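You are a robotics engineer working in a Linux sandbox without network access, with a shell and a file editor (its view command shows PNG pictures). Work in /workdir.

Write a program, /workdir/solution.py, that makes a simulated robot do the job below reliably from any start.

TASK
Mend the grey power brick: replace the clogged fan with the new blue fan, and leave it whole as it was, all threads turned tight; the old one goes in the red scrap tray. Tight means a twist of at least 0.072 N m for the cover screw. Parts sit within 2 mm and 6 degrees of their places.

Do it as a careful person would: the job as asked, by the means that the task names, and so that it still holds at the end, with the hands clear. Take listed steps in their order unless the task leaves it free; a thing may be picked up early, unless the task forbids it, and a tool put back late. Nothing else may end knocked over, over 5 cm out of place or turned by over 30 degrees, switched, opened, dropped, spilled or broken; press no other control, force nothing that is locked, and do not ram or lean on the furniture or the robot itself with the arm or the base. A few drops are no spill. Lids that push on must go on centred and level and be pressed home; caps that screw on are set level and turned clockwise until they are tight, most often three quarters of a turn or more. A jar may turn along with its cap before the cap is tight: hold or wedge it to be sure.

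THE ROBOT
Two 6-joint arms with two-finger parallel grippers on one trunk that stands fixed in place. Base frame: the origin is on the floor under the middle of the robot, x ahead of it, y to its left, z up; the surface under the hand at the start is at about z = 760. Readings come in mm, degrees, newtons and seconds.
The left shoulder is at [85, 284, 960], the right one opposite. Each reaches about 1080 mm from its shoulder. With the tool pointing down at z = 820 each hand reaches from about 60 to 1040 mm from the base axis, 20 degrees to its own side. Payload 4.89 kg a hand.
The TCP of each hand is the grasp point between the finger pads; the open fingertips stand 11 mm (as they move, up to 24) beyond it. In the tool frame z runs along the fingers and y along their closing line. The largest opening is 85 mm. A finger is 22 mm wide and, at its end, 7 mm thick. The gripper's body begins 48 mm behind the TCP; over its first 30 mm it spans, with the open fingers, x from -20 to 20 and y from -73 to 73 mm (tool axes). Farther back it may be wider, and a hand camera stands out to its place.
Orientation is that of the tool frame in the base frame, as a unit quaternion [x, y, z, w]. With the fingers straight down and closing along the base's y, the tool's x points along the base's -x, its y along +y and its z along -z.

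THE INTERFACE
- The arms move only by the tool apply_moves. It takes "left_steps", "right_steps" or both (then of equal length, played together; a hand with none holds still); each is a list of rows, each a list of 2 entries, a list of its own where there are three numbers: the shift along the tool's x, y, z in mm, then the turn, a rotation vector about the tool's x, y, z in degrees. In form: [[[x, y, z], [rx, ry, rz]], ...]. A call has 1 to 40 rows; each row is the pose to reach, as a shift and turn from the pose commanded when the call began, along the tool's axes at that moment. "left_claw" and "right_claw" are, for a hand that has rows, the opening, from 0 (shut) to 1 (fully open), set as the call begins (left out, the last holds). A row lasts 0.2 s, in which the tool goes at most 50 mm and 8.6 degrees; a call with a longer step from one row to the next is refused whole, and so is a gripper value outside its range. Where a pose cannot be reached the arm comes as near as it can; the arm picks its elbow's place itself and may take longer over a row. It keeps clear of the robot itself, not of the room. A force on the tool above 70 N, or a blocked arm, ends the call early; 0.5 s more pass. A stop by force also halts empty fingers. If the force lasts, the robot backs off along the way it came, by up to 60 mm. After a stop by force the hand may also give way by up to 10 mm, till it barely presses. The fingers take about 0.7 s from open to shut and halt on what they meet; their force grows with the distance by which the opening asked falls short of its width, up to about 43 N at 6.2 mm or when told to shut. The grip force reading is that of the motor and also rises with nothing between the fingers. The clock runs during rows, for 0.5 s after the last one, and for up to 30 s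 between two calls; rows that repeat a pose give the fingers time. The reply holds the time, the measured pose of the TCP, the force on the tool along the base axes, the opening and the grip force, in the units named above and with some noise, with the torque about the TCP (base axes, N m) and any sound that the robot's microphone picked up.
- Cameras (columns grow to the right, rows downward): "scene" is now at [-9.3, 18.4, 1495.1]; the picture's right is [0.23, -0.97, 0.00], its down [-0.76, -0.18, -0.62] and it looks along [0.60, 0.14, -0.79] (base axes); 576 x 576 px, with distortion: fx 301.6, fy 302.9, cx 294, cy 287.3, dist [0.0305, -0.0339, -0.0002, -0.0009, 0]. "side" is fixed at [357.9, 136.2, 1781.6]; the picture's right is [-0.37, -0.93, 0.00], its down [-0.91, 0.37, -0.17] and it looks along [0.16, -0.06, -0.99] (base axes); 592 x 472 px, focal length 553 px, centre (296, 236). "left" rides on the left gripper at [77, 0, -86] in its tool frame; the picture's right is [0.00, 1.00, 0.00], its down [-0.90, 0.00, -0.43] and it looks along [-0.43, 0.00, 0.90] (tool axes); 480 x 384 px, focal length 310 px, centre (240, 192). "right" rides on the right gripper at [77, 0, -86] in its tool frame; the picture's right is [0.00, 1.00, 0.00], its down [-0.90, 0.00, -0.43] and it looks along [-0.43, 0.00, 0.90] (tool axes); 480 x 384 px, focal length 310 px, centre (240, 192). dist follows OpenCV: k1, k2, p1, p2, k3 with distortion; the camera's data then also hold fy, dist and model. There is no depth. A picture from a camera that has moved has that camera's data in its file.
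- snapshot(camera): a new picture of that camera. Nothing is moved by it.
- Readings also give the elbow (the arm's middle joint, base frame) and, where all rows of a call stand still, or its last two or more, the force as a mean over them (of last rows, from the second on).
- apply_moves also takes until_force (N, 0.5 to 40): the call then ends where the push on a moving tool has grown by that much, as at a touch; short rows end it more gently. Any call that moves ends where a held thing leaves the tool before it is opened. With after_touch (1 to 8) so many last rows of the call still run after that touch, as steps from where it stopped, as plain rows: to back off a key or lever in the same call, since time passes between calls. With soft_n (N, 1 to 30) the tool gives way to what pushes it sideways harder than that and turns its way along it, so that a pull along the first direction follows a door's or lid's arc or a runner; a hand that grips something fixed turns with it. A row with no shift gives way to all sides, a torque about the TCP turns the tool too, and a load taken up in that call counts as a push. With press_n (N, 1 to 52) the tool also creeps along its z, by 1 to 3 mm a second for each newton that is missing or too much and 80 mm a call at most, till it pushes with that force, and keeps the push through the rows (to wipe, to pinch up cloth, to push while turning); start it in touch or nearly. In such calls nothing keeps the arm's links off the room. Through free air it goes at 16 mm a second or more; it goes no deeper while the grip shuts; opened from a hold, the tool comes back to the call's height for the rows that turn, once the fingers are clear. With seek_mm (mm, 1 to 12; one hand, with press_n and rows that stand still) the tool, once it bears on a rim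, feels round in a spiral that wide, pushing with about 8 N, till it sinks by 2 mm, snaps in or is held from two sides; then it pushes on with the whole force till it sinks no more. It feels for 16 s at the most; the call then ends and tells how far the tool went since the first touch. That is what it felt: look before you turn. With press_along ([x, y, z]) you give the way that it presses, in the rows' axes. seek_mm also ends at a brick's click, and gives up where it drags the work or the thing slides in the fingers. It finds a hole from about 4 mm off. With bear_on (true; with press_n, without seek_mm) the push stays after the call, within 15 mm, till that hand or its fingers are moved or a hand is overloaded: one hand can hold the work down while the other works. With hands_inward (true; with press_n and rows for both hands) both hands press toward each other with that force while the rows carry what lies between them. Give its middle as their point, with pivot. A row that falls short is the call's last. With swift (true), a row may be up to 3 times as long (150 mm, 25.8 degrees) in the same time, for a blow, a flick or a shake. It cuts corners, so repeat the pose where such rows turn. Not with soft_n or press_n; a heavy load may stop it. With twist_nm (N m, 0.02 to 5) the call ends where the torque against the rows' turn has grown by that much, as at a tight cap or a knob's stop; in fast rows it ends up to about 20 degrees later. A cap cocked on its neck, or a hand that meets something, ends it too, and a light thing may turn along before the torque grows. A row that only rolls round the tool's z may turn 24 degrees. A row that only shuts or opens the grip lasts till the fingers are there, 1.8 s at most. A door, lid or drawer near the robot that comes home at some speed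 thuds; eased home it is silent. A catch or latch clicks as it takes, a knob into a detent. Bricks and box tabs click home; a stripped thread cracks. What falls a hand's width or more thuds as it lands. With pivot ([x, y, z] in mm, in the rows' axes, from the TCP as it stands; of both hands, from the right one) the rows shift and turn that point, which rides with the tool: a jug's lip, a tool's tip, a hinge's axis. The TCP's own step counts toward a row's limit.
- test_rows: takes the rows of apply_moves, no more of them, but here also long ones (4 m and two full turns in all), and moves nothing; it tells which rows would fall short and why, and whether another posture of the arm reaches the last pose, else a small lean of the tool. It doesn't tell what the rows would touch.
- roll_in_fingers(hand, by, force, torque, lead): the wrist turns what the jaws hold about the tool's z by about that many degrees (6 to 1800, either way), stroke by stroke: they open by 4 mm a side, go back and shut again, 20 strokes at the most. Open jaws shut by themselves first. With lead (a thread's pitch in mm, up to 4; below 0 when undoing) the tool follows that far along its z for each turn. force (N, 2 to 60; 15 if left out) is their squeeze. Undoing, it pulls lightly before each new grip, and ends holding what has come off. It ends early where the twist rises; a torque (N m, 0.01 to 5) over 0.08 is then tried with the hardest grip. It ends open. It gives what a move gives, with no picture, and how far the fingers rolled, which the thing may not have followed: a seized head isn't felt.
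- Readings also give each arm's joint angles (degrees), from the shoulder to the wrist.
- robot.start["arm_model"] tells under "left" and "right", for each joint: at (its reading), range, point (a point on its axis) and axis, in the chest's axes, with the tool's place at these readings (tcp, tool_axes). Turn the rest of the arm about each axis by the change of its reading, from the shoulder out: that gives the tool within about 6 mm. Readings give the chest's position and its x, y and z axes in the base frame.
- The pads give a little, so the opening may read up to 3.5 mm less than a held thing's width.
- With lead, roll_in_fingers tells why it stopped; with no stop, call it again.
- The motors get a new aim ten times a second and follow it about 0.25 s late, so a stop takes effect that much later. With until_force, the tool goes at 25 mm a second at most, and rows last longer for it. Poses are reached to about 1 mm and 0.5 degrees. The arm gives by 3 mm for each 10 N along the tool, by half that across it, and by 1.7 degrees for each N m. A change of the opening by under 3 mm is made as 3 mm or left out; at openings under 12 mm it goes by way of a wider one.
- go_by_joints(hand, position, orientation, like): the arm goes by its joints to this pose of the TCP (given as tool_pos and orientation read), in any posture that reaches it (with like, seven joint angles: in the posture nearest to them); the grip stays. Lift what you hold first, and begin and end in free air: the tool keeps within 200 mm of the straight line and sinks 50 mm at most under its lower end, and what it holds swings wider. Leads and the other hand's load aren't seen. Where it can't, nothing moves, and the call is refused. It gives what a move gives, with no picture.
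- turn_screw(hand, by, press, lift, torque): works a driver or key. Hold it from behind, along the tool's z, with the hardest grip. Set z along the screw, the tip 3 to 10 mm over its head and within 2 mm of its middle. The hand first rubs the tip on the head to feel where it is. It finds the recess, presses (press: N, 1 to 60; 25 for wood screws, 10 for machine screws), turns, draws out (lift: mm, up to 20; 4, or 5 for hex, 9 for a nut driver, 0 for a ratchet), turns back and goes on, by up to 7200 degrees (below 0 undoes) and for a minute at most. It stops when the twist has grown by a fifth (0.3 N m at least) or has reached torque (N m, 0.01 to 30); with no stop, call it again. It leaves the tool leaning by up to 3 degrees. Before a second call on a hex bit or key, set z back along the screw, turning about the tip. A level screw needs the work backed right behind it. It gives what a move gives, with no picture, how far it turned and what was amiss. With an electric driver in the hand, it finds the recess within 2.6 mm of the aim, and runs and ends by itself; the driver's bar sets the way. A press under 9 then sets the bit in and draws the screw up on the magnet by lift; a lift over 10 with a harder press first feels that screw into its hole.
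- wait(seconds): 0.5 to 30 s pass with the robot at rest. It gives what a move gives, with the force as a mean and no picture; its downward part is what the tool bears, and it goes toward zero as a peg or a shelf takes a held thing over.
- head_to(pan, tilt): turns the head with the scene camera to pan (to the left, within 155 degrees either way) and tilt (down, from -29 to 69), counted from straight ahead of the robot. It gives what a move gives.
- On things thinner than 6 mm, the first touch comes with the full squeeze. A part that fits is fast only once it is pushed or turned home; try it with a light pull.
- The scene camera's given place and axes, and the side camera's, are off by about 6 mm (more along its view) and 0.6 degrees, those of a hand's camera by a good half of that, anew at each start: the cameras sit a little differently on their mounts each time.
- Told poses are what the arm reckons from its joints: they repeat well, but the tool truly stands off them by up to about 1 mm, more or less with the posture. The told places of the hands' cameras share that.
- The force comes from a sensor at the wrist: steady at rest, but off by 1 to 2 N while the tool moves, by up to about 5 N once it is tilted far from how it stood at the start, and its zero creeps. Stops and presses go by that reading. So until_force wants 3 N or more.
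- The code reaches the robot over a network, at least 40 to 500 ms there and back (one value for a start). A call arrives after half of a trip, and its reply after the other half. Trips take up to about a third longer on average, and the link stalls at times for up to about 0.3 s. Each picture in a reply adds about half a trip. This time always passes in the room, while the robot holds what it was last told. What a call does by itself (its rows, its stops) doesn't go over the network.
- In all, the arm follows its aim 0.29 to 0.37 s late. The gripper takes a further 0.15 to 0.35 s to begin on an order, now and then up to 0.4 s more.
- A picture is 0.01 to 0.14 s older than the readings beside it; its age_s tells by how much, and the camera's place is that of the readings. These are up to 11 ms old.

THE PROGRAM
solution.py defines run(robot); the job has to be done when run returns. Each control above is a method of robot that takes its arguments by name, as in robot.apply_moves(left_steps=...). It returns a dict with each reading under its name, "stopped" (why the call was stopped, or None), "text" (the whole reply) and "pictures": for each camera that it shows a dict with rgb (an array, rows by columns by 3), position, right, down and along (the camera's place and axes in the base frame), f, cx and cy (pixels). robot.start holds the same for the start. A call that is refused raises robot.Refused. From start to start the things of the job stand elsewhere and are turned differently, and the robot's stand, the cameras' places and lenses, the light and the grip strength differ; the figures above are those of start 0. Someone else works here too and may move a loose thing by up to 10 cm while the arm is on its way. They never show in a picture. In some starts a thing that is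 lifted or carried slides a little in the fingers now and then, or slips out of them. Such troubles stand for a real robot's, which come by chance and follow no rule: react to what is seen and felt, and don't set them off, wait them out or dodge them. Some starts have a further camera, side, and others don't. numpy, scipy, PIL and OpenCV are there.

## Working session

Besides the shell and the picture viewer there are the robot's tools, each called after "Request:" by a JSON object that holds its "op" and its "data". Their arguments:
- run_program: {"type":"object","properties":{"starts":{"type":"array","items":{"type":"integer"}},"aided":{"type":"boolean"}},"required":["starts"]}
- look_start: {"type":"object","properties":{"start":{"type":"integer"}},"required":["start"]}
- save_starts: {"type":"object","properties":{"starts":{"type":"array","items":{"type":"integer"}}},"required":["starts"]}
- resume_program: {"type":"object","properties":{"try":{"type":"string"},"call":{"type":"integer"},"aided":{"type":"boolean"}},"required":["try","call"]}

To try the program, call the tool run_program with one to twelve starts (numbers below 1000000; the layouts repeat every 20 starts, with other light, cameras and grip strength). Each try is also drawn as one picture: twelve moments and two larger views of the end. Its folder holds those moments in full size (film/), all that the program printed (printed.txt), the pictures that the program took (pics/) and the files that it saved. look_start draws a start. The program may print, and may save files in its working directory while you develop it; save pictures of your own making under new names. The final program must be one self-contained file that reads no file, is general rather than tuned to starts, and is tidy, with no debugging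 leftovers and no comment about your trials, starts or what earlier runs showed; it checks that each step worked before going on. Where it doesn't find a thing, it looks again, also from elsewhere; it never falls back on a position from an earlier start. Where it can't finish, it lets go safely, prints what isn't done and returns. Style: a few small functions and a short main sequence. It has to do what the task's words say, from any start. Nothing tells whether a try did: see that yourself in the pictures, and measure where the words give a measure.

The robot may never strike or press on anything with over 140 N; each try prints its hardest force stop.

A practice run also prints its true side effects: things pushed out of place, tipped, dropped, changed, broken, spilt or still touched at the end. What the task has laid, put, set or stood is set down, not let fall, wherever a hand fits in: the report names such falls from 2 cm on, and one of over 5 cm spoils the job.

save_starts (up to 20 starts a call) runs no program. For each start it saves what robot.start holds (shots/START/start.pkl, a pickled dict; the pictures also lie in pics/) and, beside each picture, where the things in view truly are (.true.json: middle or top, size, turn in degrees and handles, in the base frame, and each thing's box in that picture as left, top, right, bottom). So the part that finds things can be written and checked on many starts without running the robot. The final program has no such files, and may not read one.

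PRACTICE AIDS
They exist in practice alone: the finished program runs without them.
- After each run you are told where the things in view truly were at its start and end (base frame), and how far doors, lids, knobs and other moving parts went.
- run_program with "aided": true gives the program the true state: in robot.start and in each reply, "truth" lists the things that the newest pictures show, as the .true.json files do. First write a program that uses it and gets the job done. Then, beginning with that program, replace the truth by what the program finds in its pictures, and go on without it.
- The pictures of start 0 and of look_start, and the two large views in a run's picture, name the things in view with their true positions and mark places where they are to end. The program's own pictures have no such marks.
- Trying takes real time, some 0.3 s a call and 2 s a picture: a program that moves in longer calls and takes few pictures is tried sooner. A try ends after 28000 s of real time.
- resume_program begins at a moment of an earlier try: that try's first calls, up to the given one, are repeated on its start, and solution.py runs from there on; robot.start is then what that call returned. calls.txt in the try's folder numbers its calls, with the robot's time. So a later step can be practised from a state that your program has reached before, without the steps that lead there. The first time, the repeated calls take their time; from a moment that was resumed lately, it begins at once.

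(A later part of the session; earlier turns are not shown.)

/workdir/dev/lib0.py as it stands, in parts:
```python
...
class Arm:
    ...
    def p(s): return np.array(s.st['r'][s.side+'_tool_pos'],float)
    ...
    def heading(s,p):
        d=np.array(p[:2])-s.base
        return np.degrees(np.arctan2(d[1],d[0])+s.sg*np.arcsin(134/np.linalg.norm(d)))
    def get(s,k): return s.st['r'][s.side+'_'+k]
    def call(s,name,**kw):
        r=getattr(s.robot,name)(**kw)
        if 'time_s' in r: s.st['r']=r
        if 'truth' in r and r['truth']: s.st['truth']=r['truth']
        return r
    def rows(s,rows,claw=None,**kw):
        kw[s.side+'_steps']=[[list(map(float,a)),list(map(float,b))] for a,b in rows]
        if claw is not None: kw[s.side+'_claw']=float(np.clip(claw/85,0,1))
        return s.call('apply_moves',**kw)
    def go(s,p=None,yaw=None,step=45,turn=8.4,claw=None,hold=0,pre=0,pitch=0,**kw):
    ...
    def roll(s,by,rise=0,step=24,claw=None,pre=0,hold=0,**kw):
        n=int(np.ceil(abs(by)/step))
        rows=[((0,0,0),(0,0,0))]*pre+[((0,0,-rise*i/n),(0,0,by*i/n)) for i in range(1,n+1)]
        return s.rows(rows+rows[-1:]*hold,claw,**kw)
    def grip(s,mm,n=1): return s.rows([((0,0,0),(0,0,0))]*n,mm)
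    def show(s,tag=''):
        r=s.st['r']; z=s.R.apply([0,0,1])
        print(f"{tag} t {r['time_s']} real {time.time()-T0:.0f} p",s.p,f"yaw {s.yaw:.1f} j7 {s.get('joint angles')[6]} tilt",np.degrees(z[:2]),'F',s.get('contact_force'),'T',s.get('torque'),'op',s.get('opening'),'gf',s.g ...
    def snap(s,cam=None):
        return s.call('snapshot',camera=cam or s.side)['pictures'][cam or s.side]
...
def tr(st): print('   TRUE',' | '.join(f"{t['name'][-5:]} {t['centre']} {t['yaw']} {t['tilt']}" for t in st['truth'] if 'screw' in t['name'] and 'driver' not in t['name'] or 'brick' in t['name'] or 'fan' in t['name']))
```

View /tmp/a.png

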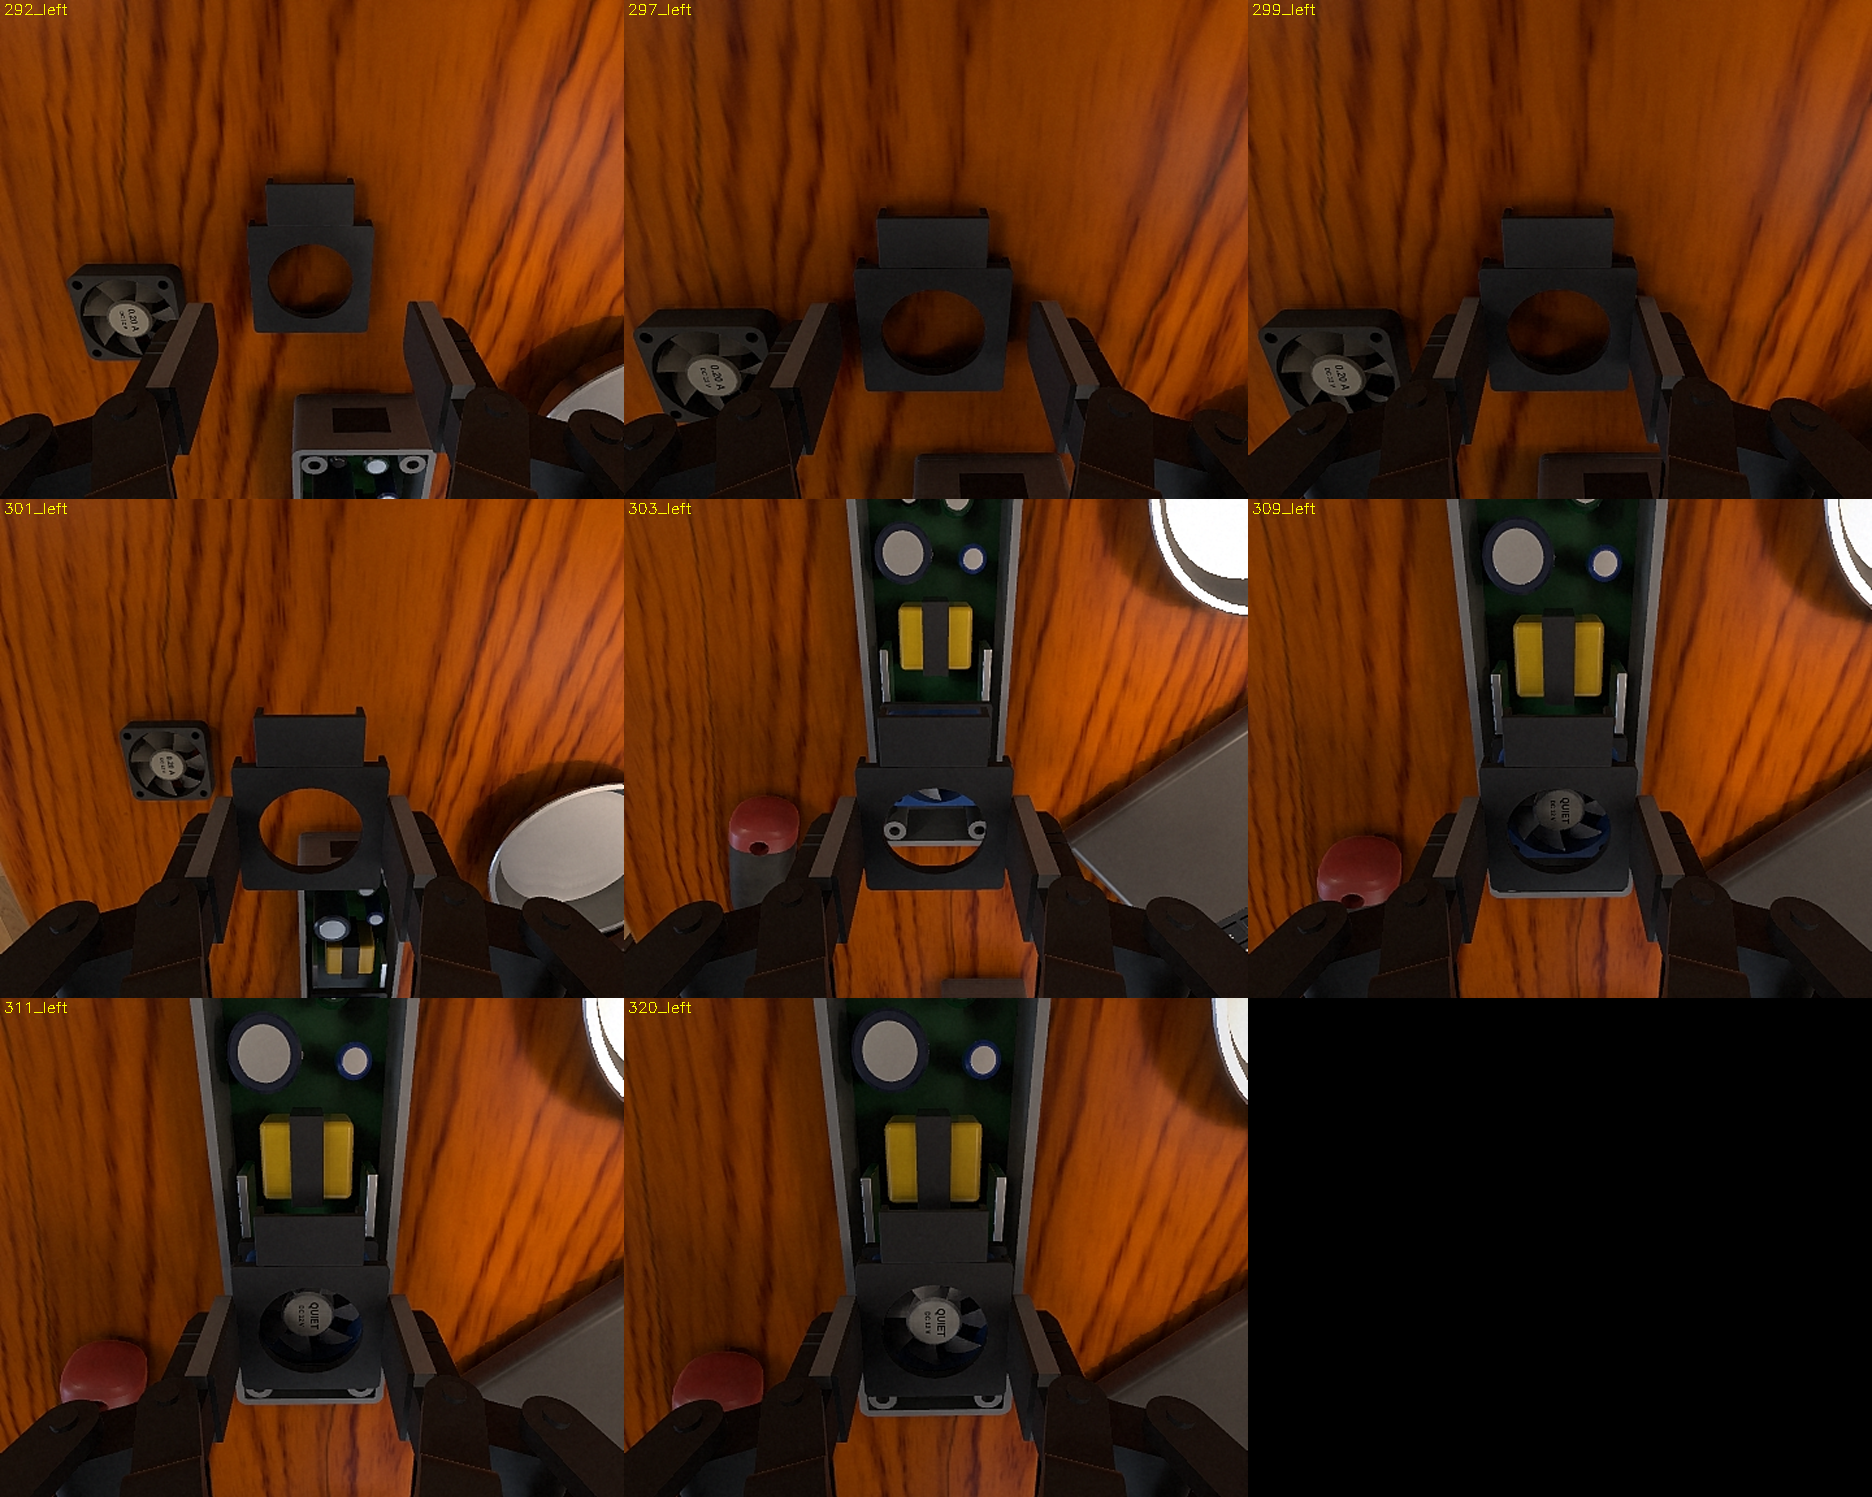

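```bash
cd /workdir; tail -22 runs/017_start0/calls.txt | tr '\n' ';'; cat > dev/e2.py <<'EOF'
def exact(L,p,yaw,**kw):
    L.go(p,yaw,**kw)
    for i in range(3):
        if np.abs(L.p-p)[:2].max()<0.3: break
        L.go(p,yaw)
def trh(st): print('   ',[(t['name'],t['centre'],t['yaw'],t['tilt']) for t in st['truth'] if 'hood' in t['name'] or 'blue' in t['name'] or 'grey' in t['name']])
def run(robot):
    st={'r':robot.start,'truth':robot.start.get('truth')}
    L=Arm(robot,'left',st); R=Arm(robot,'right',st)
    B=np.array([761,216.]); u=np.array([np.cos(np.radians(-136)),np.sin(np.radians(-136))])
    c=np.array([735.6,191])+1.3*u
    L.go([*c,828],-136,step=10); L.show('over')
    L.go([*c,812],step=1,until_force=4); L.show('set'); L.snap(); trh(st)
    for i in range(6):
        L.rows([((0,0,i),(0,0,0)) for i in (.5,1,1.5,1.5,1.5)]); L.show('push')
        if L.get('contact_force')[2]>30: break
    L.snap(); trh(st)
EOF
cat dev/lib0.py dev/e2.py > solution.py
```

```text
248 451.5 s apply_moves;249 451.6 s snapshot;250 453.2 s apply_moves;251 453.4 s snapshot;252 455.4 s apply_moves;253 455.5 s snapshot;254 457.1 s apply_moves;255 458.0 s apply_moves;256 458.9 s apply_moves;257 459.9 s apply_moves;258 460.0 s snapshot;259 462.3 s apply_moves;260 462.4 s snapshot;261 464.2 s apply_moves;262 466.0 s apply_moves;263 467.7 s apply_moves;264 469.4 s apply_moves;265 471.2 s apply_moves;266 472.9 s apply_moves;267 474.6 s apply_moves;268 476.4 s apply_moves;269 476.5 s snapshot;
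```

Request:
{"op": "resume_program", "data": {"try": "017_start0", "call": 253, "aided": true}}

```text
start 0: the program ran to its end; ended at 471 s after 10 calls; force stops 0; side effects: gb duct is still touched; picture: runs/018_start0/film.png
truly, at the start (base frame, mm): grey power brick middle [759.0, 216.0, 777.0], turned -137.0 degrees; new blue fan middle [681.0, 106.0, 765.0], turned 23.0 degrees; brick cover middle [759.0, 216.0, 797.0], turned -137.0 degrees; cover screw middle [801.0, 282.0, 799.0], turned -137.0 degrees; cover screw middle [828.0, 253.0, 799.0], turned -137.0 degrees; cover screw middle [690.0, 178.0, 799.0], turned -137.0 degrees; cover screw middle [718.0, 149.0, 799.0], turned -137.0 degrees; scrap top [387.0, -52.0, 764.0], turned -138.0 degrees; laptop power button middle [726.0, -90.0, 769.0], slid to -0.0 (shut 0.0, open 2.0); red scrap tray middle [387.0, -52.0, 771.0], turned -138.0 degrees; cleaning cloth middle [553.0, -272.0, 761.0], its own corners [[540.0, -159.0, 761.0], [442.0, -281.0, 761.0], [563.0, -382.0, 761.0], [661.0, -259.0, 761.0]], 100% lying open; cross screwdriver middle [563.0, 175.0, 775.0], turned -149.0 degrees; laptop lid middle [878.0, -166.0, 881.0], turned to 108.1 degrees (shut 0.0, open 125.0); pen middle [647.0, -364.0, 765.0], turned -127.0 degrees; stapler arm middle [749.0, -383.0, 801.0], turned to -0.0 degrees (shut 0.0, open 9.0); laptop middle [885.0, -21.0, 768.0], turned 177.0 degrees
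truly, at the end (base frame, mm): grey power brick middle [760.0, 215.0, 777.0], turned -136.0 degrees; new blue fan middle [735.0, 191.0, 795.0], turned -136.0 degrees; brick cover middle [561.0, -20.0, 770.0], turned -136.0 degrees; air hood middle [741.0, 195.0, 800.0], turned -136.0 degrees; cover screw middle [602.0, 47.0, 773.0], turned 72.0 degrees; cover screw middle [492.0, -58.0, 773.0], turned 68.0 degrees; cover screw middle [519.0, -87.0, 773.0], turned 51.0 degrees; clogged fan middle [793.0, 374.0, 765.0], turned -136.0 degrees; scrap top [387.0, -52.0, 764.0], turned -138.0 degrees; cross screwdriver middle [563.0, 175.0, 775.0], turned -149.0 degrees; parts dish middle [902.0, 173.0, 770.0], turned -135.0 degrees; laptop middle [885.0, -21.0, 768.0], turned 177.0 degrees; cleaning cloth middle [553.0, -272.0, 761.0], its own corners [[540.0, -159.0, 761.0], [442.0, -281.0, 761.0], [563.0, -382.0, 761.0], [661.0, -259.0, 761.0]], 100% lying open; pen middle [647.0, -364.0, 765.0], turned -127.0 degrees; stapler arm middle [749.0, -383.0, 801.0], turned to -0.0 degrees (shut 0.0, open 9.0); stapler middle [750.0, -382.0, 776.0], turned -123.0 degrees
truly, parts that move: laptop power button slides from 0 (shut) to 2 (open) mm: -0 at the start, -0 to -0 on the way, -0 at the end; laptop lid turns from 0 (shut) to 125 (open) degrees: 108.1 at the start, 108.1 to 108.1 on the way, 108.1 at the end; stapler arm turns from 0 (shut) to 9 (open) degrees: -0 at the start, -0 to -0 on the way, -0 at the end
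over t 457.1 real 22 p [735.3 190.3 827.8] yaw -136.2 j7 -128.2 tilt [-0.04  0.11] F [-0.3, 0.0, 0.1] T [0.01, -0.08, 0.01] op 45.1 gf 42.5  
set t 460.4 real 27 p [734.8 190.2 819.2] yaw -136.2 j7 -128.2 tilt [-0.04  0.11] F [-0.2, -0.1, 0.8] T [0.01, -0.03, 0.0] op 45.1 gf 42.5 stopped in row 13 (left hand): the force on the tool changed by as much as was asked; the  
    [('grey power brick', [761.0, 215.0, 777.0], -136.0, 0), ('new blue fan', [735.0, 191.0, 795.0], -136.0, 0), ('air hood', [741.0, 196.0, 800.0], -136.0, 0)]
push t 462.3 real 30 p [734.5 190.2 819.2] yaw -136.2 j7 -128.2 tilt [-0.04  0.11] F [0.0, 0.4, 4.4] T [-0.01, -0.01, 0.0] op 45.1 gf 42.8  
push t 464.0 real 33 p [734.7 190.  819.1] yaw -136.2 j7 -128.2 tilt [-0.04  0.11] F [-0.5, 0.4, 6.3] T [0.02, -0.03, 0.0] op 45.1 gf 42.4  
push t 465.7 real 36 p [735.  190.  819.1] yaw -136.2 j7 -128.2 tilt [-0.04  0.11] F [-0.7, 1.0, 8.6] T [-0.01, 0.0, 0.0] op 45.1 gf 42.9  
push t 467.5 real 39 p [734.9 189.9 819.1] yaw -136.2 j7 -128.1 tilt [0.17 0.19] F [-0.1, 1.5, 12.3] T [0.01, 0.0, 0.0] op 45.1 gf 43.1  
push t 469.2 real 42 p [734.9 189.9 819. ] yaw -136.2 j7 -128.1 tilt [0.17 0.19] F [-0.4, 2.0, 14.3] T [-0.03, 0.0, 0.0] op 45.1 gf 42.3  
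push t 470.9 real 44 p [735.  189.9 819. ] yaw -136.2 j7 -128.1 tilt [0.32 0.13] F [-1.0, 2.1, 18.4] T [0.02, 0.08, 0.0] op 45.1 gf 42.7  
    [('grey power brick', [760.0, 215.0, 777.0], -136.0, 0), ('new blue fan', [735.0, 191.0, 795.0], -136.0, 0), ('air hood', [741.0, 195.0, 800.0], -136.0, 0)]
```

```bash
cd /workdir; tail -1 runs/018_start0/calls.txt; cat > dev/e2.py <<'EOF'
def trh(st): print('   ',[(t['name'],t['centre'],t['yaw'],t['tilt']) for t in st['truth'] if 'hood' in t['name'] or 'blue' in t['name'] or 'grey' in t['name']])
def run(robot):
    st={'r':robot.start,'truth':robot.start.get('truth')}
    L=Arm(robot,'left',st); R=Arm(robot,'right',st)
    for i in range(9):
        L.rows([((0,0,i),(0,0,0)) for i in (.5,1,1.5,2,2,2)]); L.show('push')
        if L.get('contact_force')[2]>45: break
    L.snap(); trh(st)
EOF
cat dev/lib0.py dev/e2.py > solution.py
```

```text
263 471.1 s snapshot
```

Request:
{"op": "resume_program", "data": {"try": "018_start0", "call": 262, "aided": true}}

```text
start 0: the program ran to its end; ended at 489 s after 10 calls; force stops 0; side effects: gb case is still touched; gb duct is still touched; picture: runs/019_start0/film.png
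truly, at the start (base frame, mm): grey power brick middle [759.0, 216.0, 777.0], turned -137.0 degrees; new blue fan middle [681.0, 106.0, 765.0], turned 23.0 degrees; brick cover middle [759.0, 216.0, 797.0], turned -137.0 degrees; cover screw middle [801.0, 282.0, 799.0], turned -137.0 degrees; cover screw middle [828.0, 253.0, 799.0], turned -137.0 degrees; cover screw middle [690.0, 178.0, 799.0], turned -137.0 degrees; cover screw middle [718.0, 149.0, 799.0], turned -137.0 degrees; scrap top [387.0, -52.0, 764.0], turned -138.0 degrees; laptop power button middle [726.0, -90.0, 769.0], slid to -0.0 (shut 0.0, open 2.0); red scrap tray middle [387.0, -52.0, 771.0], turned -138.0 degrees; cleaning cloth middle [553.0, -272.0, 761.0], its own corners [[540.0, -159.0, 761.0], [442.0, -281.0, 761.0], [563.0, -382.0, 761.0], [661.0, -259.0, 761.0]], 100% lying open; cross screwdriver middle [563.0, 175.0, 775.0], turned -149.0 degrees; laptop lid middle [878.0, -166.0, 881.0], turned to 108.1 degrees (shut 0.0, open 125.0); pen middle [647.0, -364.0, 765.0], turned -127.0 degrees; stapler arm middle [749.0, -383.0, 801.0], turned to -0.0 degrees (shut 0.0, open 9.0); laptop middle [885.0, -21.0, 768.0], turned 177.0 degrees
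truly, at the end (base frame, mm): grey power brick middle [761.0, 215.0, 777.0], turned -136.0 degrees; new blue fan middle [735.0, 190.0, 795.0], turned -136.0 degrees; brick cover middle [561.0, -20.0, 770.0], turned -136.0 degrees; air hood middle [741.0, 196.0, 799.0], turned -136.0 degrees; cover screw middle [492.0, -58.0, 773.0], turned 68.0 degrees; cover screw middle [519.0, -87.0, 773.0], turned 51.0 degrees; clogged fan middle [793.0, 374.0, 765.0], turned -136.0 degrees; scrap top [387.0, -52.0, 764.0], turned -138.0 degrees; cross screwdriver middle [563.0, 175.0, 775.0], turned -149.0 degrees; parts dish middle [902.0, 173.0, 770.0], turned -135.0 degrees; laptop middle [885.0, -21.0, 768.0], turned 177.0 degrees; cleaning cloth middle [553.0, -272.0, 761.0], its own corners [[540.0, -159.0, 761.0], [442.0, -281.0, 761.0], [563.0, -382.0, 761.0], [661.0, -259.0, 761.0]], 100% lying open; pen middle [647.0, -364.0, 765.0], turned -127.0 degrees; stapler arm middle [749.0, -383.0, 801.0], turned to -0.0 degrees (shut 0.0, open 9.0); stapler middle [750.0, -382.0, 776.0], turned -123.0 degrees; laptop lid middle [878.0, -166.0, 881.0], turned to 108.1 degrees (shut 0.0, open 125.0)
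truly, parts that move: laptop power button slides from 0 (shut) to 2 (open) mm: -0 at the start, -0 to -0 on the way, -0 at the end; laptop lid turns from 0 (shut) to 125 (open) degrees: 108.1 at the start, 108.1 to 108.1 on the way, 108.1 at the end; stapler arm turns from 0 (shut) to 9 (open) degrees: -0 at the start, -0 to -0 on the way, -0 at the end
push t 472.9 real 27 p [735.2 190.2 819. ] yaw -136.2 j7 -128.2 tilt [0.36 0.02] F [-1.7, 0.5, 22.2] T [0.0, 0.02, 0.0] op 45.1 gf 42.7  
push t 474.8 real 31 p [735.  190.2 817.8] yaw -136.2 j7 -128.1 tilt [0.17 0.19] F [-5.2, 3.4, 25.6] T [0.03, 0.09, 0.02] op 45.1 gf 42.6  {'heard': 'snap'}
push t 476.7 real 35 p [735.  190.2 817.7] yaw -136.2 j7 -128.1 tilt [0.17 0.19] F [-4.7, 3.0, 28.8] T [0.03, 0.13, 0.02] op 45.1 gf 42.1  
push t 478.7 real 39 p [734.8 190.3 817.4] yaw -136.2 j7 -128.1 tilt [0.43 0.17] F [-5.5, 2.9, 31.9] T [0.08, 0.13, 0.02] op 45.1 gf 42.8  
push t 480.6 real 43 p [735.2 190.4 816.5] yaw -136.1 j7 -128.1 tilt [0.38 0.28] F [-6.5, 2.8, 34.5] T [0.12, 0.1, 0.02] op 45.1 gf 42.4  
push t 482.5 real 47 p [735.2 190.3 815.7] yaw -136.1 j7 -128.1 tilt [0.38 0.28] F [-7.2, 2.9, 36.2] T [0.15, 0.12, 0.03] op 45.1 gf 43.2  
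push t 484.5 real 51 p [735.2 190.4 813.5] yaw -136.1 j7 -128.1 tilt [0.49 0.32] F [-7.1, 3.2, 36.8] T [0.12, 0.08, 0.02] op 45.1 gf 41.9  
push t 486.4 real 55 p [735.1 190.4 811.9] yaw -136.2 j7 -128.1 tilt [0.38 0.28] F [-6.3, 3.5, 37.3] T [0.09, 0.19, 0.03] op 45.1 gf 41.6  
push t 488.3 real 58 p [735.1 190.4 811.6] yaw -136.1 j7 -128.1 tilt [0.38 0.28] F [-8.2, 3.4, 42.6] T [0.14, 0.21, 0.05] op 45.1 gf 42.4  
    [('grey power brick', [761.0, 215.0, 777.0], -136.0, 0), ('new blue fan', [735.0, 190.0, 795.0], -136.0, 0), ('air hood', [741.0, 196.0, 799.0], -136.0, 0)]
```

```bash
cd /workdir; tail -10 runs/019_start0/calls.txt | tr '\n' ';'; cat > dev/e2.py <<'EOF'
def exact(L,p,yaw,**kw):
    L.go(p,yaw,**kw)
    for i in range(3):
        if np.abs(L.p-p)[:2].max()<0.3: break
        L.go(p,yaw)
def run(robot):
    st={'r':robot.start,'truth':robot.start.get('truth')}
    L=Arm(robot,'left',st); R=Arm(robot,'right',st)
    B=np.array([760.6,215.3]); u=np.array([np.cos(np.radians(-136)),np.sin(np.radians(-136))])
    c=L.p[:2]; k=np.array([561,-20.])
    L.go([*c,819]); L.grip(60,2); L.go([*c,850],step=20); L.snap()
    L.go([*B,880],-136,claw=85); L.snap()
    L.go([*B,880],-46,turn=24,swift=True,hold=1); L.snap()
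    L.go([*k,880],-46,step=90,swift=True,hold=1); L.snap()
    L.go([*k,860],-136,claw=72,turn=24,swift=True,hold=1); L.snap()
    exact(L,np.array([*k,790.5]),-136,step=20); L.show(); L.snap()
    L.grip(0,2); L.show('grip'); L.snap()
    L.go([*k,860],step=20); L.snap(); L.show('up'); tr(st)
    L.go([*B,860],-136,hold=1); L.snap(); L.snap('scene')
    exact(L,np.array([*B,832]),-136,step=10); L.snap(); L.show('over'); tr(st)
    L.go([*B,812],step=1,until_force=4); L.show('set'); L.snap(); tr(st)
    for i in range(2):
        L.rows([((0,0,i),(0,0,0)) for i in (.5,1,1.5,2,2,2)]); L.show('push')
    L.snap(); tr(st)
    L.go(L.p); L.grip(72,2); L.go([*B,880]); L.snap(); tr(st)
    L.go([*B,880],-46,turn=24,swift=True,hold=1); L.snap(); tr(st)
EOF
cat dev/lib0.py dev/e2.py > solution.py
```

```text
263 472.9 s apply_moves;264 474.8 s apply_moves;265 476.7 s apply_moves;266 478.7 s apply_moves;267 480.6 s apply_moves;268 482.5 s apply_moves;269 484.5 s apply_moves;270 486.4 s apply_moves;271 488.3 s apply_moves;272 488.4 s snapshot;
```

Request:
{"op": "resume_program", "data": {"try": "019_start0", "call": 264, "aided": true}}

```text
start 0: the program ran to its end; ended at 518 s after 40 calls; force stops 0; side effects: none; picture: runs/020_start0/film.png
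truly, at the start (base frame, mm): grey power brick middle [759.0, 216.0, 777.0], turned -137.0 degrees; new blue fan middle [681.0, 106.0, 765.0], turned 23.0 degrees; brick cover middle [759.0, 216.0, 797.0], turned -137.0 degrees; cover screw middle [801.0, 282.0, 799.0], turned -137.0 degrees; cover screw middle [828.0, 253.0, 799.0], turned -137.0 degrees; cover screw middle [690.0, 178.0, 799.0], turned -137.0 degrees; cover screw middle [718.0, 149.0, 799.0], turned -137.0 degrees; scrap top [387.0, -52.0, 764.0], turned -138.0 degrees; laptop power button middle [726.0, -90.0, 769.0], slid to -0.0 (shut 0.0, open 2.0); red scrap tray middle [387.0, -52.0, 771.0], turned -138.0 degrees; cleaning cloth middle [553.0, -272.0, 761.0], its own corners [[540.0, -159.0, 761.0], [442.0, -281.0, 761.0], [563.0, -382.0, 761.0], [661.0, -259.0, 761.0]], 100% lying open; cross screwdriver middle [563.0, 175.0, 775.0], turned -149.0 degrees; laptop lid middle [878.0, -166.0, 881.0], turned to 108.1 degrees (shut 0.0, open 125.0); pen middle [647.0, -364.0, 765.0], turned -127.0 degrees; stapler arm middle [749.0, -383.0, 801.0], turned to -0.0 degrees (shut 0.0, open 9.0); laptop middle [885.0, -21.0, 768.0], turned 177.0 degrees
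truly, at the end (base frame, mm): grey power brick middle [761.0, 214.0, 777.0], turned -136.0 degrees; brick cover middle [761.0, 215.0, 797.0], turned -136.0 degrees; air hood middle [741.0, 195.0, 799.0], turned -136.0 degrees; cover screw middle [802.0, 281.0, 802.0], turned 70.0 degrees; cover screw middle [829.0, 252.0, 802.0], turned 37.0 degrees; cover screw middle [692.0, 176.0, 802.0], turned 80.0 degrees; cover screw middle [719.0, 147.0, 802.0], turned 47.0 degrees; clogged fan middle [793.0, 374.0, 765.0], turned -136.0 degrees; scrap top [387.0, -52.0, 764.0], turned -138.0 degrees; parts dish middle [902.0, 173.0, 770.0], turned -135.0 degrees; cross screwdriver middle [563.0, 175.0, 775.0], turned -149.0 degrees; laptop middle [885.0, -21.0, 768.0], turned 177.0 degrees; cleaning cloth middle [553.0, -272.0, 761.0], its own corners [[540.0, -159.0, 761.0], [442.0, -281.0, 761.0], [563.0, -382.0, 761.0], [661.0, -259.0, 761.0]], 100% lying open; pen middle [647.0, -364.0, 765.0], turned -127.0 degrees; stapler arm middle [749.0, -383.0, 801.0], turned to -0.0 degrees (shut 0.0, open 9.0); stapler middle [750.0, -382.0, 776.0], turned -123.0 degrees
truly, parts that move: laptop power button slides from 0 (shut) to 2 (open) mm: -0 at the start, -0 to -0 on the way, -0 at the end; laptop lid turns from 0 (shut) to 125 (open) degrees: 108.1 at the start, 108.1 to 108.1 on the way, 108.1 at the end; stapler arm turns from 0 (shut) to 9 (open) degrees: -0 at the start, -0 to -0 on the way, -0 at the end
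T [0.04, -0.04, 0.03] op 58.1 gf 43.2  
up t 495.4 real 31 p [560.8 -20.1 860.2] yaw -135.8 j7 -106.2 tilt [-0.11 -0.04] F [-0.1, 0.1, -1.4] T [0.0, -0.03, 0.0] op 58.1 gf 42.4  
   TRUE brick [760.0, 215.0, 777.0] -136.0 0 | e fan [735.0, 190.0, 795.0] -136.0 0 | cover [561.0, -20.0, 841.0] -136.0 0 | screw [601.0, 47.0, 842.0] 72.0 0 | screw [629.0, 18.0, 842.0] 40.0 0 | screw [492.0, -58.0, 842.0] 68.0 0 | screw [520.0, -87.0, 842.0] 51.0 0 | d fan [793.0, 374.0, 765.0] -136.0 0
over t 502.4 real 44 p [760.5 215.  832.1] yaw -135.9 j7 -130.0 tilt [-0.07  0.47] F [0.0, -0.1, -0.4] T [0.02, -0.02, 0.02] op 58.1 gf 42.6  
   TRUE brick [760.0, 215.0, 777.0] -136.0 0 | cover [761.0, 215.0, 813.0] -136.0 0 | screw [801.0, 282.0, 815.0] 72.0 0 | screw [829.0, 254.0, 815.0] 40.0 0 | screw [692.0, 177.0, 814.0] 68.0 0 | screw [720.0, 148.0, 814.0] 51.0 0 | d fan [793.0, 374.0, 765.0] -136.0 0
set t 507.1 real 52 p [760.4 214.7 817. ] yaw -136.0 j7 -130.2 tilt [-0.11 -0.04] F [0.1, -0.8, 0.9] T [0.16, 0.04, 0.03] op 58.1 gf 43.0 stopped in row 19 (left hand): the force on the tool changed by as much as was asked; the  
   TRUE brick [761.0, 214.0, 777.0] -136.0 0 | cover [761.0, 215.0, 798.0] -136.0 0 | screw [802.0, 281.0, 802.0] 70.0 0 | screw [829.0, 252.0, 802.0] 37.0 0 | screw [692.0, 176.0, 802.0] 80.0 0 | screw [719.0, 147.0, 802.0] 47.0 0 | d fan [793.0, 374.0, 765.0] -136.0 0
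push t 509.2 real 56 p [760.5 214.7 816.9] yaw -136.0 j7 -130.2 tilt [-0.26  0.02] F [-0.2, 0.2, 5.6] T [-0.05, 0.4, -0.09] op 58.1 gf 42.2  
push t 511.2 real 61 p [760.5 214.7 816.9] yaw -136.0 j7 -130.1 tilt [-0.3   0.13] F [-1.6, -0.2, 9.8] T [0.09, 0.41, -0.13] op 58.1 gf 43.0  
   TRUE brick [761.0, 214.0, 777.0] -136.0 0 | cover [761.0, 215.0, 797.0] -136.0 0 | screw [802.0, 281.0, 802.0] 70.0 0 | screw [829.0, 252.0, 802.0] 37.0 0 | screw [692.0, 176.0, 802.0] 80.0 0 | screw [719.0, 147.0, 802.0] 47.0 0 | d fan [793.0, 374.0, 765.0] -136.0 0
   TRUE brick [761.0, 214.0, 777.0] -136.0 0 | cover [761.0, 215.0, 797.0] -136.0 0 | screw [802.0, 281.0, 802.0] 70.0 0 | screw [829.0, 252.0, 802.0] 37.0 0 | screw [692.0, 176.0, 802.0] 80.0 0 | screw [719.0, 147.0, 802.0] 47.0 0 | d fan [793.0, 374.0, 765.0] -136.0 0
   TRUE brick [761.0, 214.0, 777.0] -136.0 0 | cover [761.0, 215.0, 797.0] -136.0 0 | screw [802.0, 281.0, 802.0] 70.0 0 | screw [829.0, 252.0, 802.0] 37.0 0 | screw [692.0, 176.0, 802.0] 80.0 0 | screw [719.0, 147.0, 802.0] 47.0 0 | d fan [793.0, 374.0, 765.0] -136.0 0
```

```bash
cd /workdir; tail -1 runs/020_start0/calls.txt; cat > dev/e2.py <<'EOF'
def exact(L,p,yaw,**kw):
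    L.go(p,yaw,**kw)
    for i in range(3):
        if np.abs(L.p-p)[:2].max()<0.3: break
        L.go(p,yaw)
def ts(st,s): print('      ',[(t['centre'],t['yaw'],t['tilt']) for t in st['truth'] if t['name']=='cover screw' and np.hypot(*(np.array(t['centre'][:2])-s))<10 or 'grey' in t['name']])
def run(robot):
    st={'r':robot.start,'truth':robot.start.get('truth')}
    L=Arm(robot,'left',st); R=Arm(robot,'right',st)
    s=np.array([719.,147]); y0=L.heading(s)+165
    L.go([*s,860],y0,claw=15,turn=24,swift=True,hold=1); L.snap()
    z=833.6
    for k in range(7):
        exact(L,np.array([*s,z]),y0,step=15,turn=24,claw=15,swift=True,pre=1 if k else 0); L.snap(); ts(st,s)
        L.roll(330,rise=-0.6,claw=0,pre=1,twist_nm=0.1); L.show('turn'); 
        z=max(832.6,z-0.4)
        if st['r']['stopped']:
            L.snap(); ts(st,s); print(st['r']['stopped']); break
EOF
cat dev/lib0.py dev/e2.py > solution.py
```

```text
304 517.4 s snapshot
```

Request:
{"op": "resume_program", "data": {"try": "020_start0", "call": 304, "aided": true}}

```text
start 0: the program ran to its end; ended at 572 s after 30 calls; force stops 0; side effects: gb screw4 is still touched; picture: runs/021_start0/film.png
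truly, at the start (base frame, mm): grey power brick middle [759.0, 216.0, 777.0], turned -137.0 degrees; new blue fan middle [681.0, 106.0, 765.0], turned 23.0 degrees; brick cover middle [759.0, 216.0, 797.0], turned -137.0 degrees; cover screw middle [801.0, 282.0, 799.0], turned -137.0 degrees; cover screw middle [828.0, 253.0, 799.0], turned -137.0 degrees; cover screw middle [690.0, 178.0, 799.0], turned -137.0 degrees; cover screw middle [718.0, 149.0, 799.0], turned -137.0 degrees; scrap top [387.0, -52.0, 764.0], turned -138.0 degrees; laptop power button middle [726.0, -90.0, 769.0], slid to -0.0 (shut 0.0, open 2.0); red scrap tray middle [387.0, -52.0, 771.0], turned -138.0 degrees; cleaning cloth middle [553.0, -272.0, 761.0], its own corners [[540.0, -159.0, 761.0], [442.0, -281.0, 761.0], [563.0, -382.0, 761.0], [661.0, -259.0, 761.0]], 100% lying open; cross screwdriver middle [563.0, 175.0, 775.0], turned -149.0 degrees; laptop lid middle [878.0, -166.0, 881.0], turned to 108.1 degrees (shut 0.0, open 125.0); pen middle [647.0, -364.0, 765.0], turned -127.0 degrees; stapler arm middle [749.0, -383.0, 801.0], turned to -0.0 degrees (shut 0.0, open 9.0); laptop middle [885.0, -21.0, 768.0], turned 177.0 degrees
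truly, at the end (base frame, mm): grey power brick middle [765.0, 211.0, 777.0], turned -140.0 degrees; brick cover middle [765.0, 211.0, 797.0], turned -140.0 degrees; air hood middle [744.0, 194.0, 799.0], turned -140.0 degrees; cover screw middle [694.0, 178.0, 802.0], turned 76.0 degrees; cover screw middle [720.0, 147.0, 799.0], turned 44.0 degrees; clogged fan middle [793.0, 374.0, 765.0], turned -136.0 degrees; scrap top [387.0, -52.0, 764.0], turned -138.0 degrees; cross screwdriver middle [563.0, 175.0, 775.0], turned -149.0 degrees; parts dish middle [902.0, 173.0, 770.0], turned -135.0 degrees; laptop middle [885.0, -21.0, 768.0], turned 177.0 degrees; cleaning cloth middle [553.0, -272.0, 761.0], its own corners [[540.0, -159.0, 761.0], [442.0, -281.0, 761.0], [563.0, -382.0, 761.0], [661.0, -259.0, 761.0]], 100% lying open; pen middle [647.0, -364.0, 765.0], turned -127.0 degrees; laptop lid middle [878.0, -166.0, 881.0], turned to 108.1 degrees (shut 0.0, open 125.0); stapler arm middle [749.0, -383.0, 801.0], turned to -0.0 degrees (shut 0.0, open 9.0); stapler middle [750.0, -382.0, 776.0], turned -123.0 degrees; red scrap tray middle [387.0, -52.0, 771.0], turned -138.0 degrees
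truly, parts that move: laptop power button slides from 0 (shut) to 2 (open) mm: -0 at the start, -0 to -0 on the way, -0 at the end; laptop lid turns from 0 (shut) to 125 (open) degrees: 108.1 at the start, 108.1 to 108.1 on the way, 108.1 at the end; stapler arm turns from 0 (shut) to 9 (open) degrees: -0 at the start, -0 to -0 on the way, -0 at the end
       [([761.0, 214.0, 777.0], -136.0, 0), ([719.0, 147.0, 802.0], 47.0, 0)]
turn t 525.9 real 82 p [719.3 146.8 832.7] yaw -176.9 j7 -165.1 tilt [0.23 0.01] F [-0.2, -0.1, 0.2] T [0.04, -0.06, 0.02] op 8.9 gf 42.6  
       [([760.0, 214.0, 777.0], -136.0, 0), ([719.0, 147.0, 801.0], 77.0, 0)]
turn t 537.8 real 108 p [718.1 146.7 832.2] yaw -176.6 j7 -164.9 tilt [-0.    0.11] F [-0.1, 0.3, 0.0] T [-0.02, -0.01, 0.01] op 8.9 gf 42.5  
       [([760.0, 214.0, 777.0], -137.0, 0), ([719.0, 147.0, 801.0], 109.0, 0)]
turn t 549.4 real 133 p [718.7 146.4 832.3] yaw -176.9 j7 -165.1 tilt [-0.11 -0.  ] F [0.2, 0.0, -0.3] T [-0.05, -0.04, 0.0] op 8.9 gf 42.7  
       [([760.0, 213.0, 777.0], -137.0, 0), ([718.0, 146.0, 800.0], 139.0, 0)]
turn t 561.9 real 163 p [718.8 147.1 832.2] yaw -176.8 j7 -165.1 tilt [0. 0.] F [-0.4, -1.0, -0.3] T [-0.07, 0.01, 0.0] op 8.9 gf 42.7  
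       [([760.0, 213.0, 777.0], -137.0, 0), ([718.0, 147.0, 799.0], 169.0, 0)]
turn t 571.7 real 189 p [719.  146.9 832.3] yaw 19.5 j7 31.2 tilt [-0.11 -0.02] F [1.1, -1.4, 0.3] T [-0.05, 0.01, -0.09] op 8.9 gf 42.8 stopped in row 8 (left hand): the torque grew by the amount asked; the commanded pose is n 
       [([765.0, 211.0, 777.0], -140.0, 0), ([720.0, 147.0, 799.0], 44.0, 0)]
stopped in row 8 (left hand): the torque grew by the amount asked; the commanded pose is now the measured one
```

```bash
cd /workdir; tail -1 runs/021_start0/calls.txt; cat > dev/e2.py <<'EOF'
def ts(st,s): print('      ',[(t['centre'],t['yaw'],t['tilt']) for t in st['truth'] if t['name']=='cover screw' and np.hypot(*(np.array(t['centre'][:2])-s))<10 or 'grey' in t['name']])
def tq(L,n=5):
    a=[]
    for i in range(n):
        L.call('wait',seconds=0.5); a.append(L.get('torque')[2])
    print('   Tz',a,'yaw %.1f'%L.yaw,L.get('contact_force'),L.st['r'].get('heard'))
def run(robot):
    st={'r':robot.start,'truth':robot.start.get('truth')}
    L=Arm(robot,'left',st); R=Arm(robot,'right',st)
    s=np.array([719.,147])
    tq(L,8)
    for k in range(3):
        L.roll(3,step=1); L.show(); tq(L,3); L.snap(); ts(st,s)
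    L.grip(15,2); tq(L,8); print(st['r']['text'][:1200])
    r=L.call('roll_in_fingers',hand='left',by=60,torque=0.1,lead=0.7,force=40); print(r['text'][:500]); L.snap(); ts(st,s)
EOF
cat dev/lib0.py dev/e2.py > solution.py
```

```text
334 571.9 s snapshot
```

Request:
{"op": "resume_program", "data": {"try": "021_start0", "call": 334, "aided": true}}

```text
start 0: the program ran to its end; ended at 620 s after 34 calls; force stops 0; side effects: none; picture: runs/022_start0/film.png
truly, at the start (base frame, mm): grey power brick middle [759.0, 216.0, 777.0], turned -137.0 degrees; new blue fan middle [681.0, 106.0, 765.0], turned 23.0 degrees; brick cover middle [759.0, 216.0, 797.0], turned -137.0 degrees; cover screw middle [801.0, 282.0, 799.0], turned -137.0 degrees; cover screw middle [828.0, 253.0, 799.0], turned -137.0 degrees; cover screw middle [690.0, 178.0, 799.0], turned -137.0 degrees; cover screw middle [718.0, 149.0, 799.0], turned -137.0 degrees; scrap top [387.0, -52.0, 764.0], turned -138.0 degrees; laptop power button middle [726.0, -90.0, 769.0], slid to -0.0 (shut 0.0, open 2.0); red scrap tray middle [387.0, -52.0, 771.0], turned -138.0 degrees; cleaning cloth middle [553.0, -272.0, 761.0], its own corners [[540.0, -159.0, 761.0], [442.0, -281.0, 761.0], [563.0, -382.0, 761.0], [661.0, -259.0, 761.0]], 100% lying open; cross screwdriver middle [563.0, 175.0, 775.0], turned -149.0 degrees; laptop lid middle [878.0, -166.0, 881.0], turned to 108.1 degrees (shut 0.0, open 125.0); pen middle [647.0, -364.0, 765.0], turned -127.0 degrees; stapler arm middle [749.0, -383.0, 801.0], turned to -0.0 degrees (shut 0.0, open 9.0); laptop middle [885.0, -21.0, 768.0], turned 177.0 degrees
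truly, at the end (base frame, mm): grey power brick middle [765.0, 212.0, 777.0], turned -140.0 degrees; brick cover middle [765.0, 212.0, 797.0], turned -140.0 degrees; cover screw middle [694.0, 178.0, 802.0], turned 76.0 degrees; cover screw middle [720.0, 148.0, 799.0], turned 41.0 degrees; clogged fan middle [793.0, 374.0, 765.0], turned -136.0 degrees; scrap top [387.0, -52.0, 764.0], turned -138.0 degrees; cross screwdriver middle [563.0, 175.0, 775.0], turned -149.0 degrees; parts dish middle [902.0, 173.0, 770.0], turned -135.0 degrees; laptop middle [885.0, -21.0, 768.0], turned 177.0 degrees; cleaning cloth middle [553.0, -272.0, 761.0], its own corners [[540.0, -159.0, 761.0], [442.0, -281.0, 761.0], [563.0, -382.0, 761.0], [661.0, -259.0, 761.0]], 100% lying open; pen middle [647.0, -364.0, 765.0], turned -127.0 degrees; laptop lid middle [878.0, -166.0, 881.0], turned to 108.1 degrees (shut 0.0, open 125.0); stapler arm middle [749.0, -383.0, 801.0], turned to -0.0 degrees (shut 0.0, open 9.0); stapler middle [750.0, -382.0, 776.0], turned -123.0 degrees; red scrap tray middle [387.0, -52.0, 771.0], turned -138.0 degrees; base cover middle [1147.0, 241.0, 800.0], turned -138.0 degrees
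truly, parts that move: laptop power button slides from 0 (shut) to 2 (open) mm: -0 at the start, -0 to -0 on the way, -0 at the end; laptop lid turns from 0 (shut) to 125 (open) degrees: 108.1 at the start, 108.1 to 108.1 on the way, 108.1 at the end; stapler arm turns from 0 (shut) to 9 (open) degrees: -0 at the start, -0 to -0 on the way, -0 at the end
   Tz [-0.01, -0.01, -0.01, -0.01, 0.0, -0.02, -0.01, -0.01] yaw 19.8 [0.3, -0.4, 0.1] None
 t 582.3 real 144 p [719.  147.1 832.4] yaw 16.9 j7 28.5 tilt [-0.23 -0.03] F [0.0, -0.3, -0.1] T [0.04, -0.04, 0.05] op 8.9 gf 42.7  
   Tz [0.03, 0.02, 0.02] yaw 16.8 [1.0, 0.6, -0.1] None
       [([765.0, 212.0, 777.0], -140.0, 0), ([720.0, 148.0, 799.0], 44.0, 0)]
 t 587.2 real 157 p [719.1 147.4 832.4] yaw 14.0 j7 25.7 tilt [-0.13  0.1 ] F [1.0, 0.6, -0.4] T [0.01, -0.04, 0.07] op 8.9 gf 42.6  
   Tz [0.06, 0.04, 0.05] yaw 13.9 [0.9, 0.9, -0.5] None
       [([765.0, 212.0, 777.0], -140.0, 0), ([720.0, 148.0, 799.0], 43.0, 0)]
 t 592.0 real 168 p [719.2 147.4 832.4] yaw 11.0 j7 22.7 tilt [-0.24  0.09] F [0.5, 0.5, -0.3] T [-0.07, 0.0, 0.08] op 8.9 gf 42.8  
   Tz [0.06, 0.04, 0.05] yaw 11.0 [-0.4, 0.1, -0.2] None
       [([765.0, 212.0, 777.0], -140.0, 0), ([720.0, 148.0, 799.0], 42.0, 0)]
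   Tz [0.01, 0.01, 0.01, 0.01, 0.02, 0.02, 0.01, 0.01] yaw 11.0 [0.2, 0.3, -0.3] None
time_s: 606.5
left_tool_pos: [719.2, 147.4, 832.4]
left_orientation: [-0.096, 0.995, 0.001, -0.002]
left_contact_force: [0.2, 0.3, -0.3]
left_mean force: [0.07, 0.34, -0.35]
left_torque: [-0.04, 0.0, 0.01]
left_opening: 14.4
left_grasp_force: 0.0
left_joint angles: [11.6, 39.7, 0.0, 83.0, 122.5, 90.0, 22.6]
left_elbow: [325.0, 358.0, 1287.1]
right_tool_pos: [501.0, -300.4, 1050.0]
right_orientation: [-0.374, 0.927, 0.002, -0.001]
right_contact_force: [-1.1, 0.3, -1.0]
right_mean force: [-1.18, 0.21, -0.96]
right_torque: [-0.03, -0.16, 0.0]
right_opening: 85.2
right_grasp_force: 0.0
right_joint angles: [-1.9, -5.9, 0.0, 109.3, 103.2, 89.9, -45.9]
right_elbow: [15.9, -411.9, 1383.1]
chest position: [-0.0, -0.1, 960.2]
chest axes: [[1.0, 0.0, 0.0], [0.0, 1.0, 0.0], [0.0, 0.0, 1.0]]
head pan, tilt: [13.5, 51.8]
time_s: 619.3
left_tool_pos: [719.1, 147.4, 832.5]
left_orientation: [-0.069, 0.998, 0.001, -0.002]
left_contact_force: [0.0, 0.2, -0.1]
left_mean force: [0.29, 0.32, -0.45]
left_torque: [-0.01, -0.02, 0.01]
left_opening: 14.4
left_grasp_force: 0.0
left_joint angles: [11.6, 39.7, 0.0, 83.0, 122.5, 90.0, 19.5]
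left_elbow: [325.0, 358.0, 1287.1]
right_tool_pos: [501.0, -300.4, 1050.0]
right_orientation: [-0.374, 0.927, 0.002, -0.001]
right_contact_force: [-1.1, 0.1, -0.8]
right_mean force: [-1.16,
       [([765.0, 212.0, 777.0], -140.0, 0), ([720.0, 148.0, 799.0], 41.0, 0)]
```

```bash
cd /workdir; cut -c1-330 runs/022_start0/printed.txt | head -24
```

```text
   Tz [-0.01, -0.01, -0.01, -0.01, 0.0, -0.02, -0.01, -0.01] yaw 19.8 [0.3, -0.4, 0.1] None
 t 582.3 real 144 p [719.  147.1 832.4] yaw 16.9 j7 28.5 tilt [-0.23 -0.03] F [0.0, -0.3, -0.1] T [0.04, -0.04, 0.05] op 8.9 gf 42.7  
   Tz [0.03, 0.02, 0.02] yaw 16.8 [1.0, 0.6, -0.1] None
       [([765.0, 212.0, 777.0], -140.0, 0), ([720.0, 148.0, 799.0], 44.0, 0)]
 t 587.2 real 157 p [719.1 147.4 832.4] yaw 14.0 j7 25.7 tilt [-0.13  0.1 ] F [1.0, 0.6, -0.4] T [0.01, -0.04, 0.07] op 8.9 gf 42.6  
   Tz [0.06, 0.04, 0.05] yaw 13.9 [0.9, 0.9, -0.5] None
       [([765.0, 212.0, 777.0], -140.0, 0), ([720.0, 148.0, 799.0], 43.0, 0)]
 t 592.0 real 168 p [719.2 147.4 832.4] yaw 11.0 j7 22.7 tilt [-0.24  0.09] F [0.5, 0.5, -0.3] T [-0.07, 0.0, 0.08] op 8.9 gf 42.8  
   Tz [0.06, 0.04, 0.05] yaw 11.0 [-0.4, 0.1, -0.2] None
       [([765.0, 212.0, 777.0], -140.0, 0), ([720.0, 148.0, 799.0], 42.0, 0)]
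   Tz [0.01, 0.01, 0.01, 0.01, 0.02, 0.02, 0.01, 0.01] yaw 11.0 [0.2, 0.3, -0.3] None
time_s: 606.5
left_tool_pos: [719.2, 147.4, 832.4]
left_orientation: [-0.096, 0.995, 0.001, -0.002]
left_contact_force: [0.2, 0.3, -0.3]
left_mean force: [0.07, 0.34, -0.35]
left_torque: [-0.04, 0.0, 0.01]
left_opening: 14.4
left_grasp_force: 0.0
left_joint angles: [11.6, 39.7, 0.0, 83.0, 122.5, 90.0, 22.6]
left_elbow: [325.0, 358.0, 1287.1]
right_tool_pos: [501.0, -300.4, 1050.0]
right_orientation: [-0.374, 0.927, 0.002, -0.001]
right_contact_force: [-1.1, 0.3, -1.0]
```

```bash
cd /workdir; cat > dev/e2.py <<'EOF'
def ts(st,s): print('      ',[(t['centre'],t['yaw'],t['tilt']) for t in st['truth'] if t['name']=='cover screw' and np.hypot(*(np.array(t['centre'][:2])-s))<10 or 'grey' in t['name']])
def tq(L,n=5):
    a=[L.get('torque')[2]]
    for i in range(n):
        L.call('wait',seconds=0.5); a.append(L.get('torque')[2])
    print('   Tz',a,'yaw %.1f'%L.yaw,L.p,L.get('contact_force'),L.get('opening'),L.st['r'].get('heard'),end='')
def run(robot):
    st={'r':robot.start,'truth':robot.start.get('truth')}
    L=Arm(robot,'left',st); R=Arm(robot,'right',st)
    s=np.array([719.,147])
    for by,step in ((10,2),(10,2),(10,2),(20,4),(20,10),(24,24)):
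        L.roll(by,step=step); tq(L,2); L.snap(); ts(st,s)
EOF
cat dev/lib0.py dev/e2.py > solution.py
```

```text
(no output)
```

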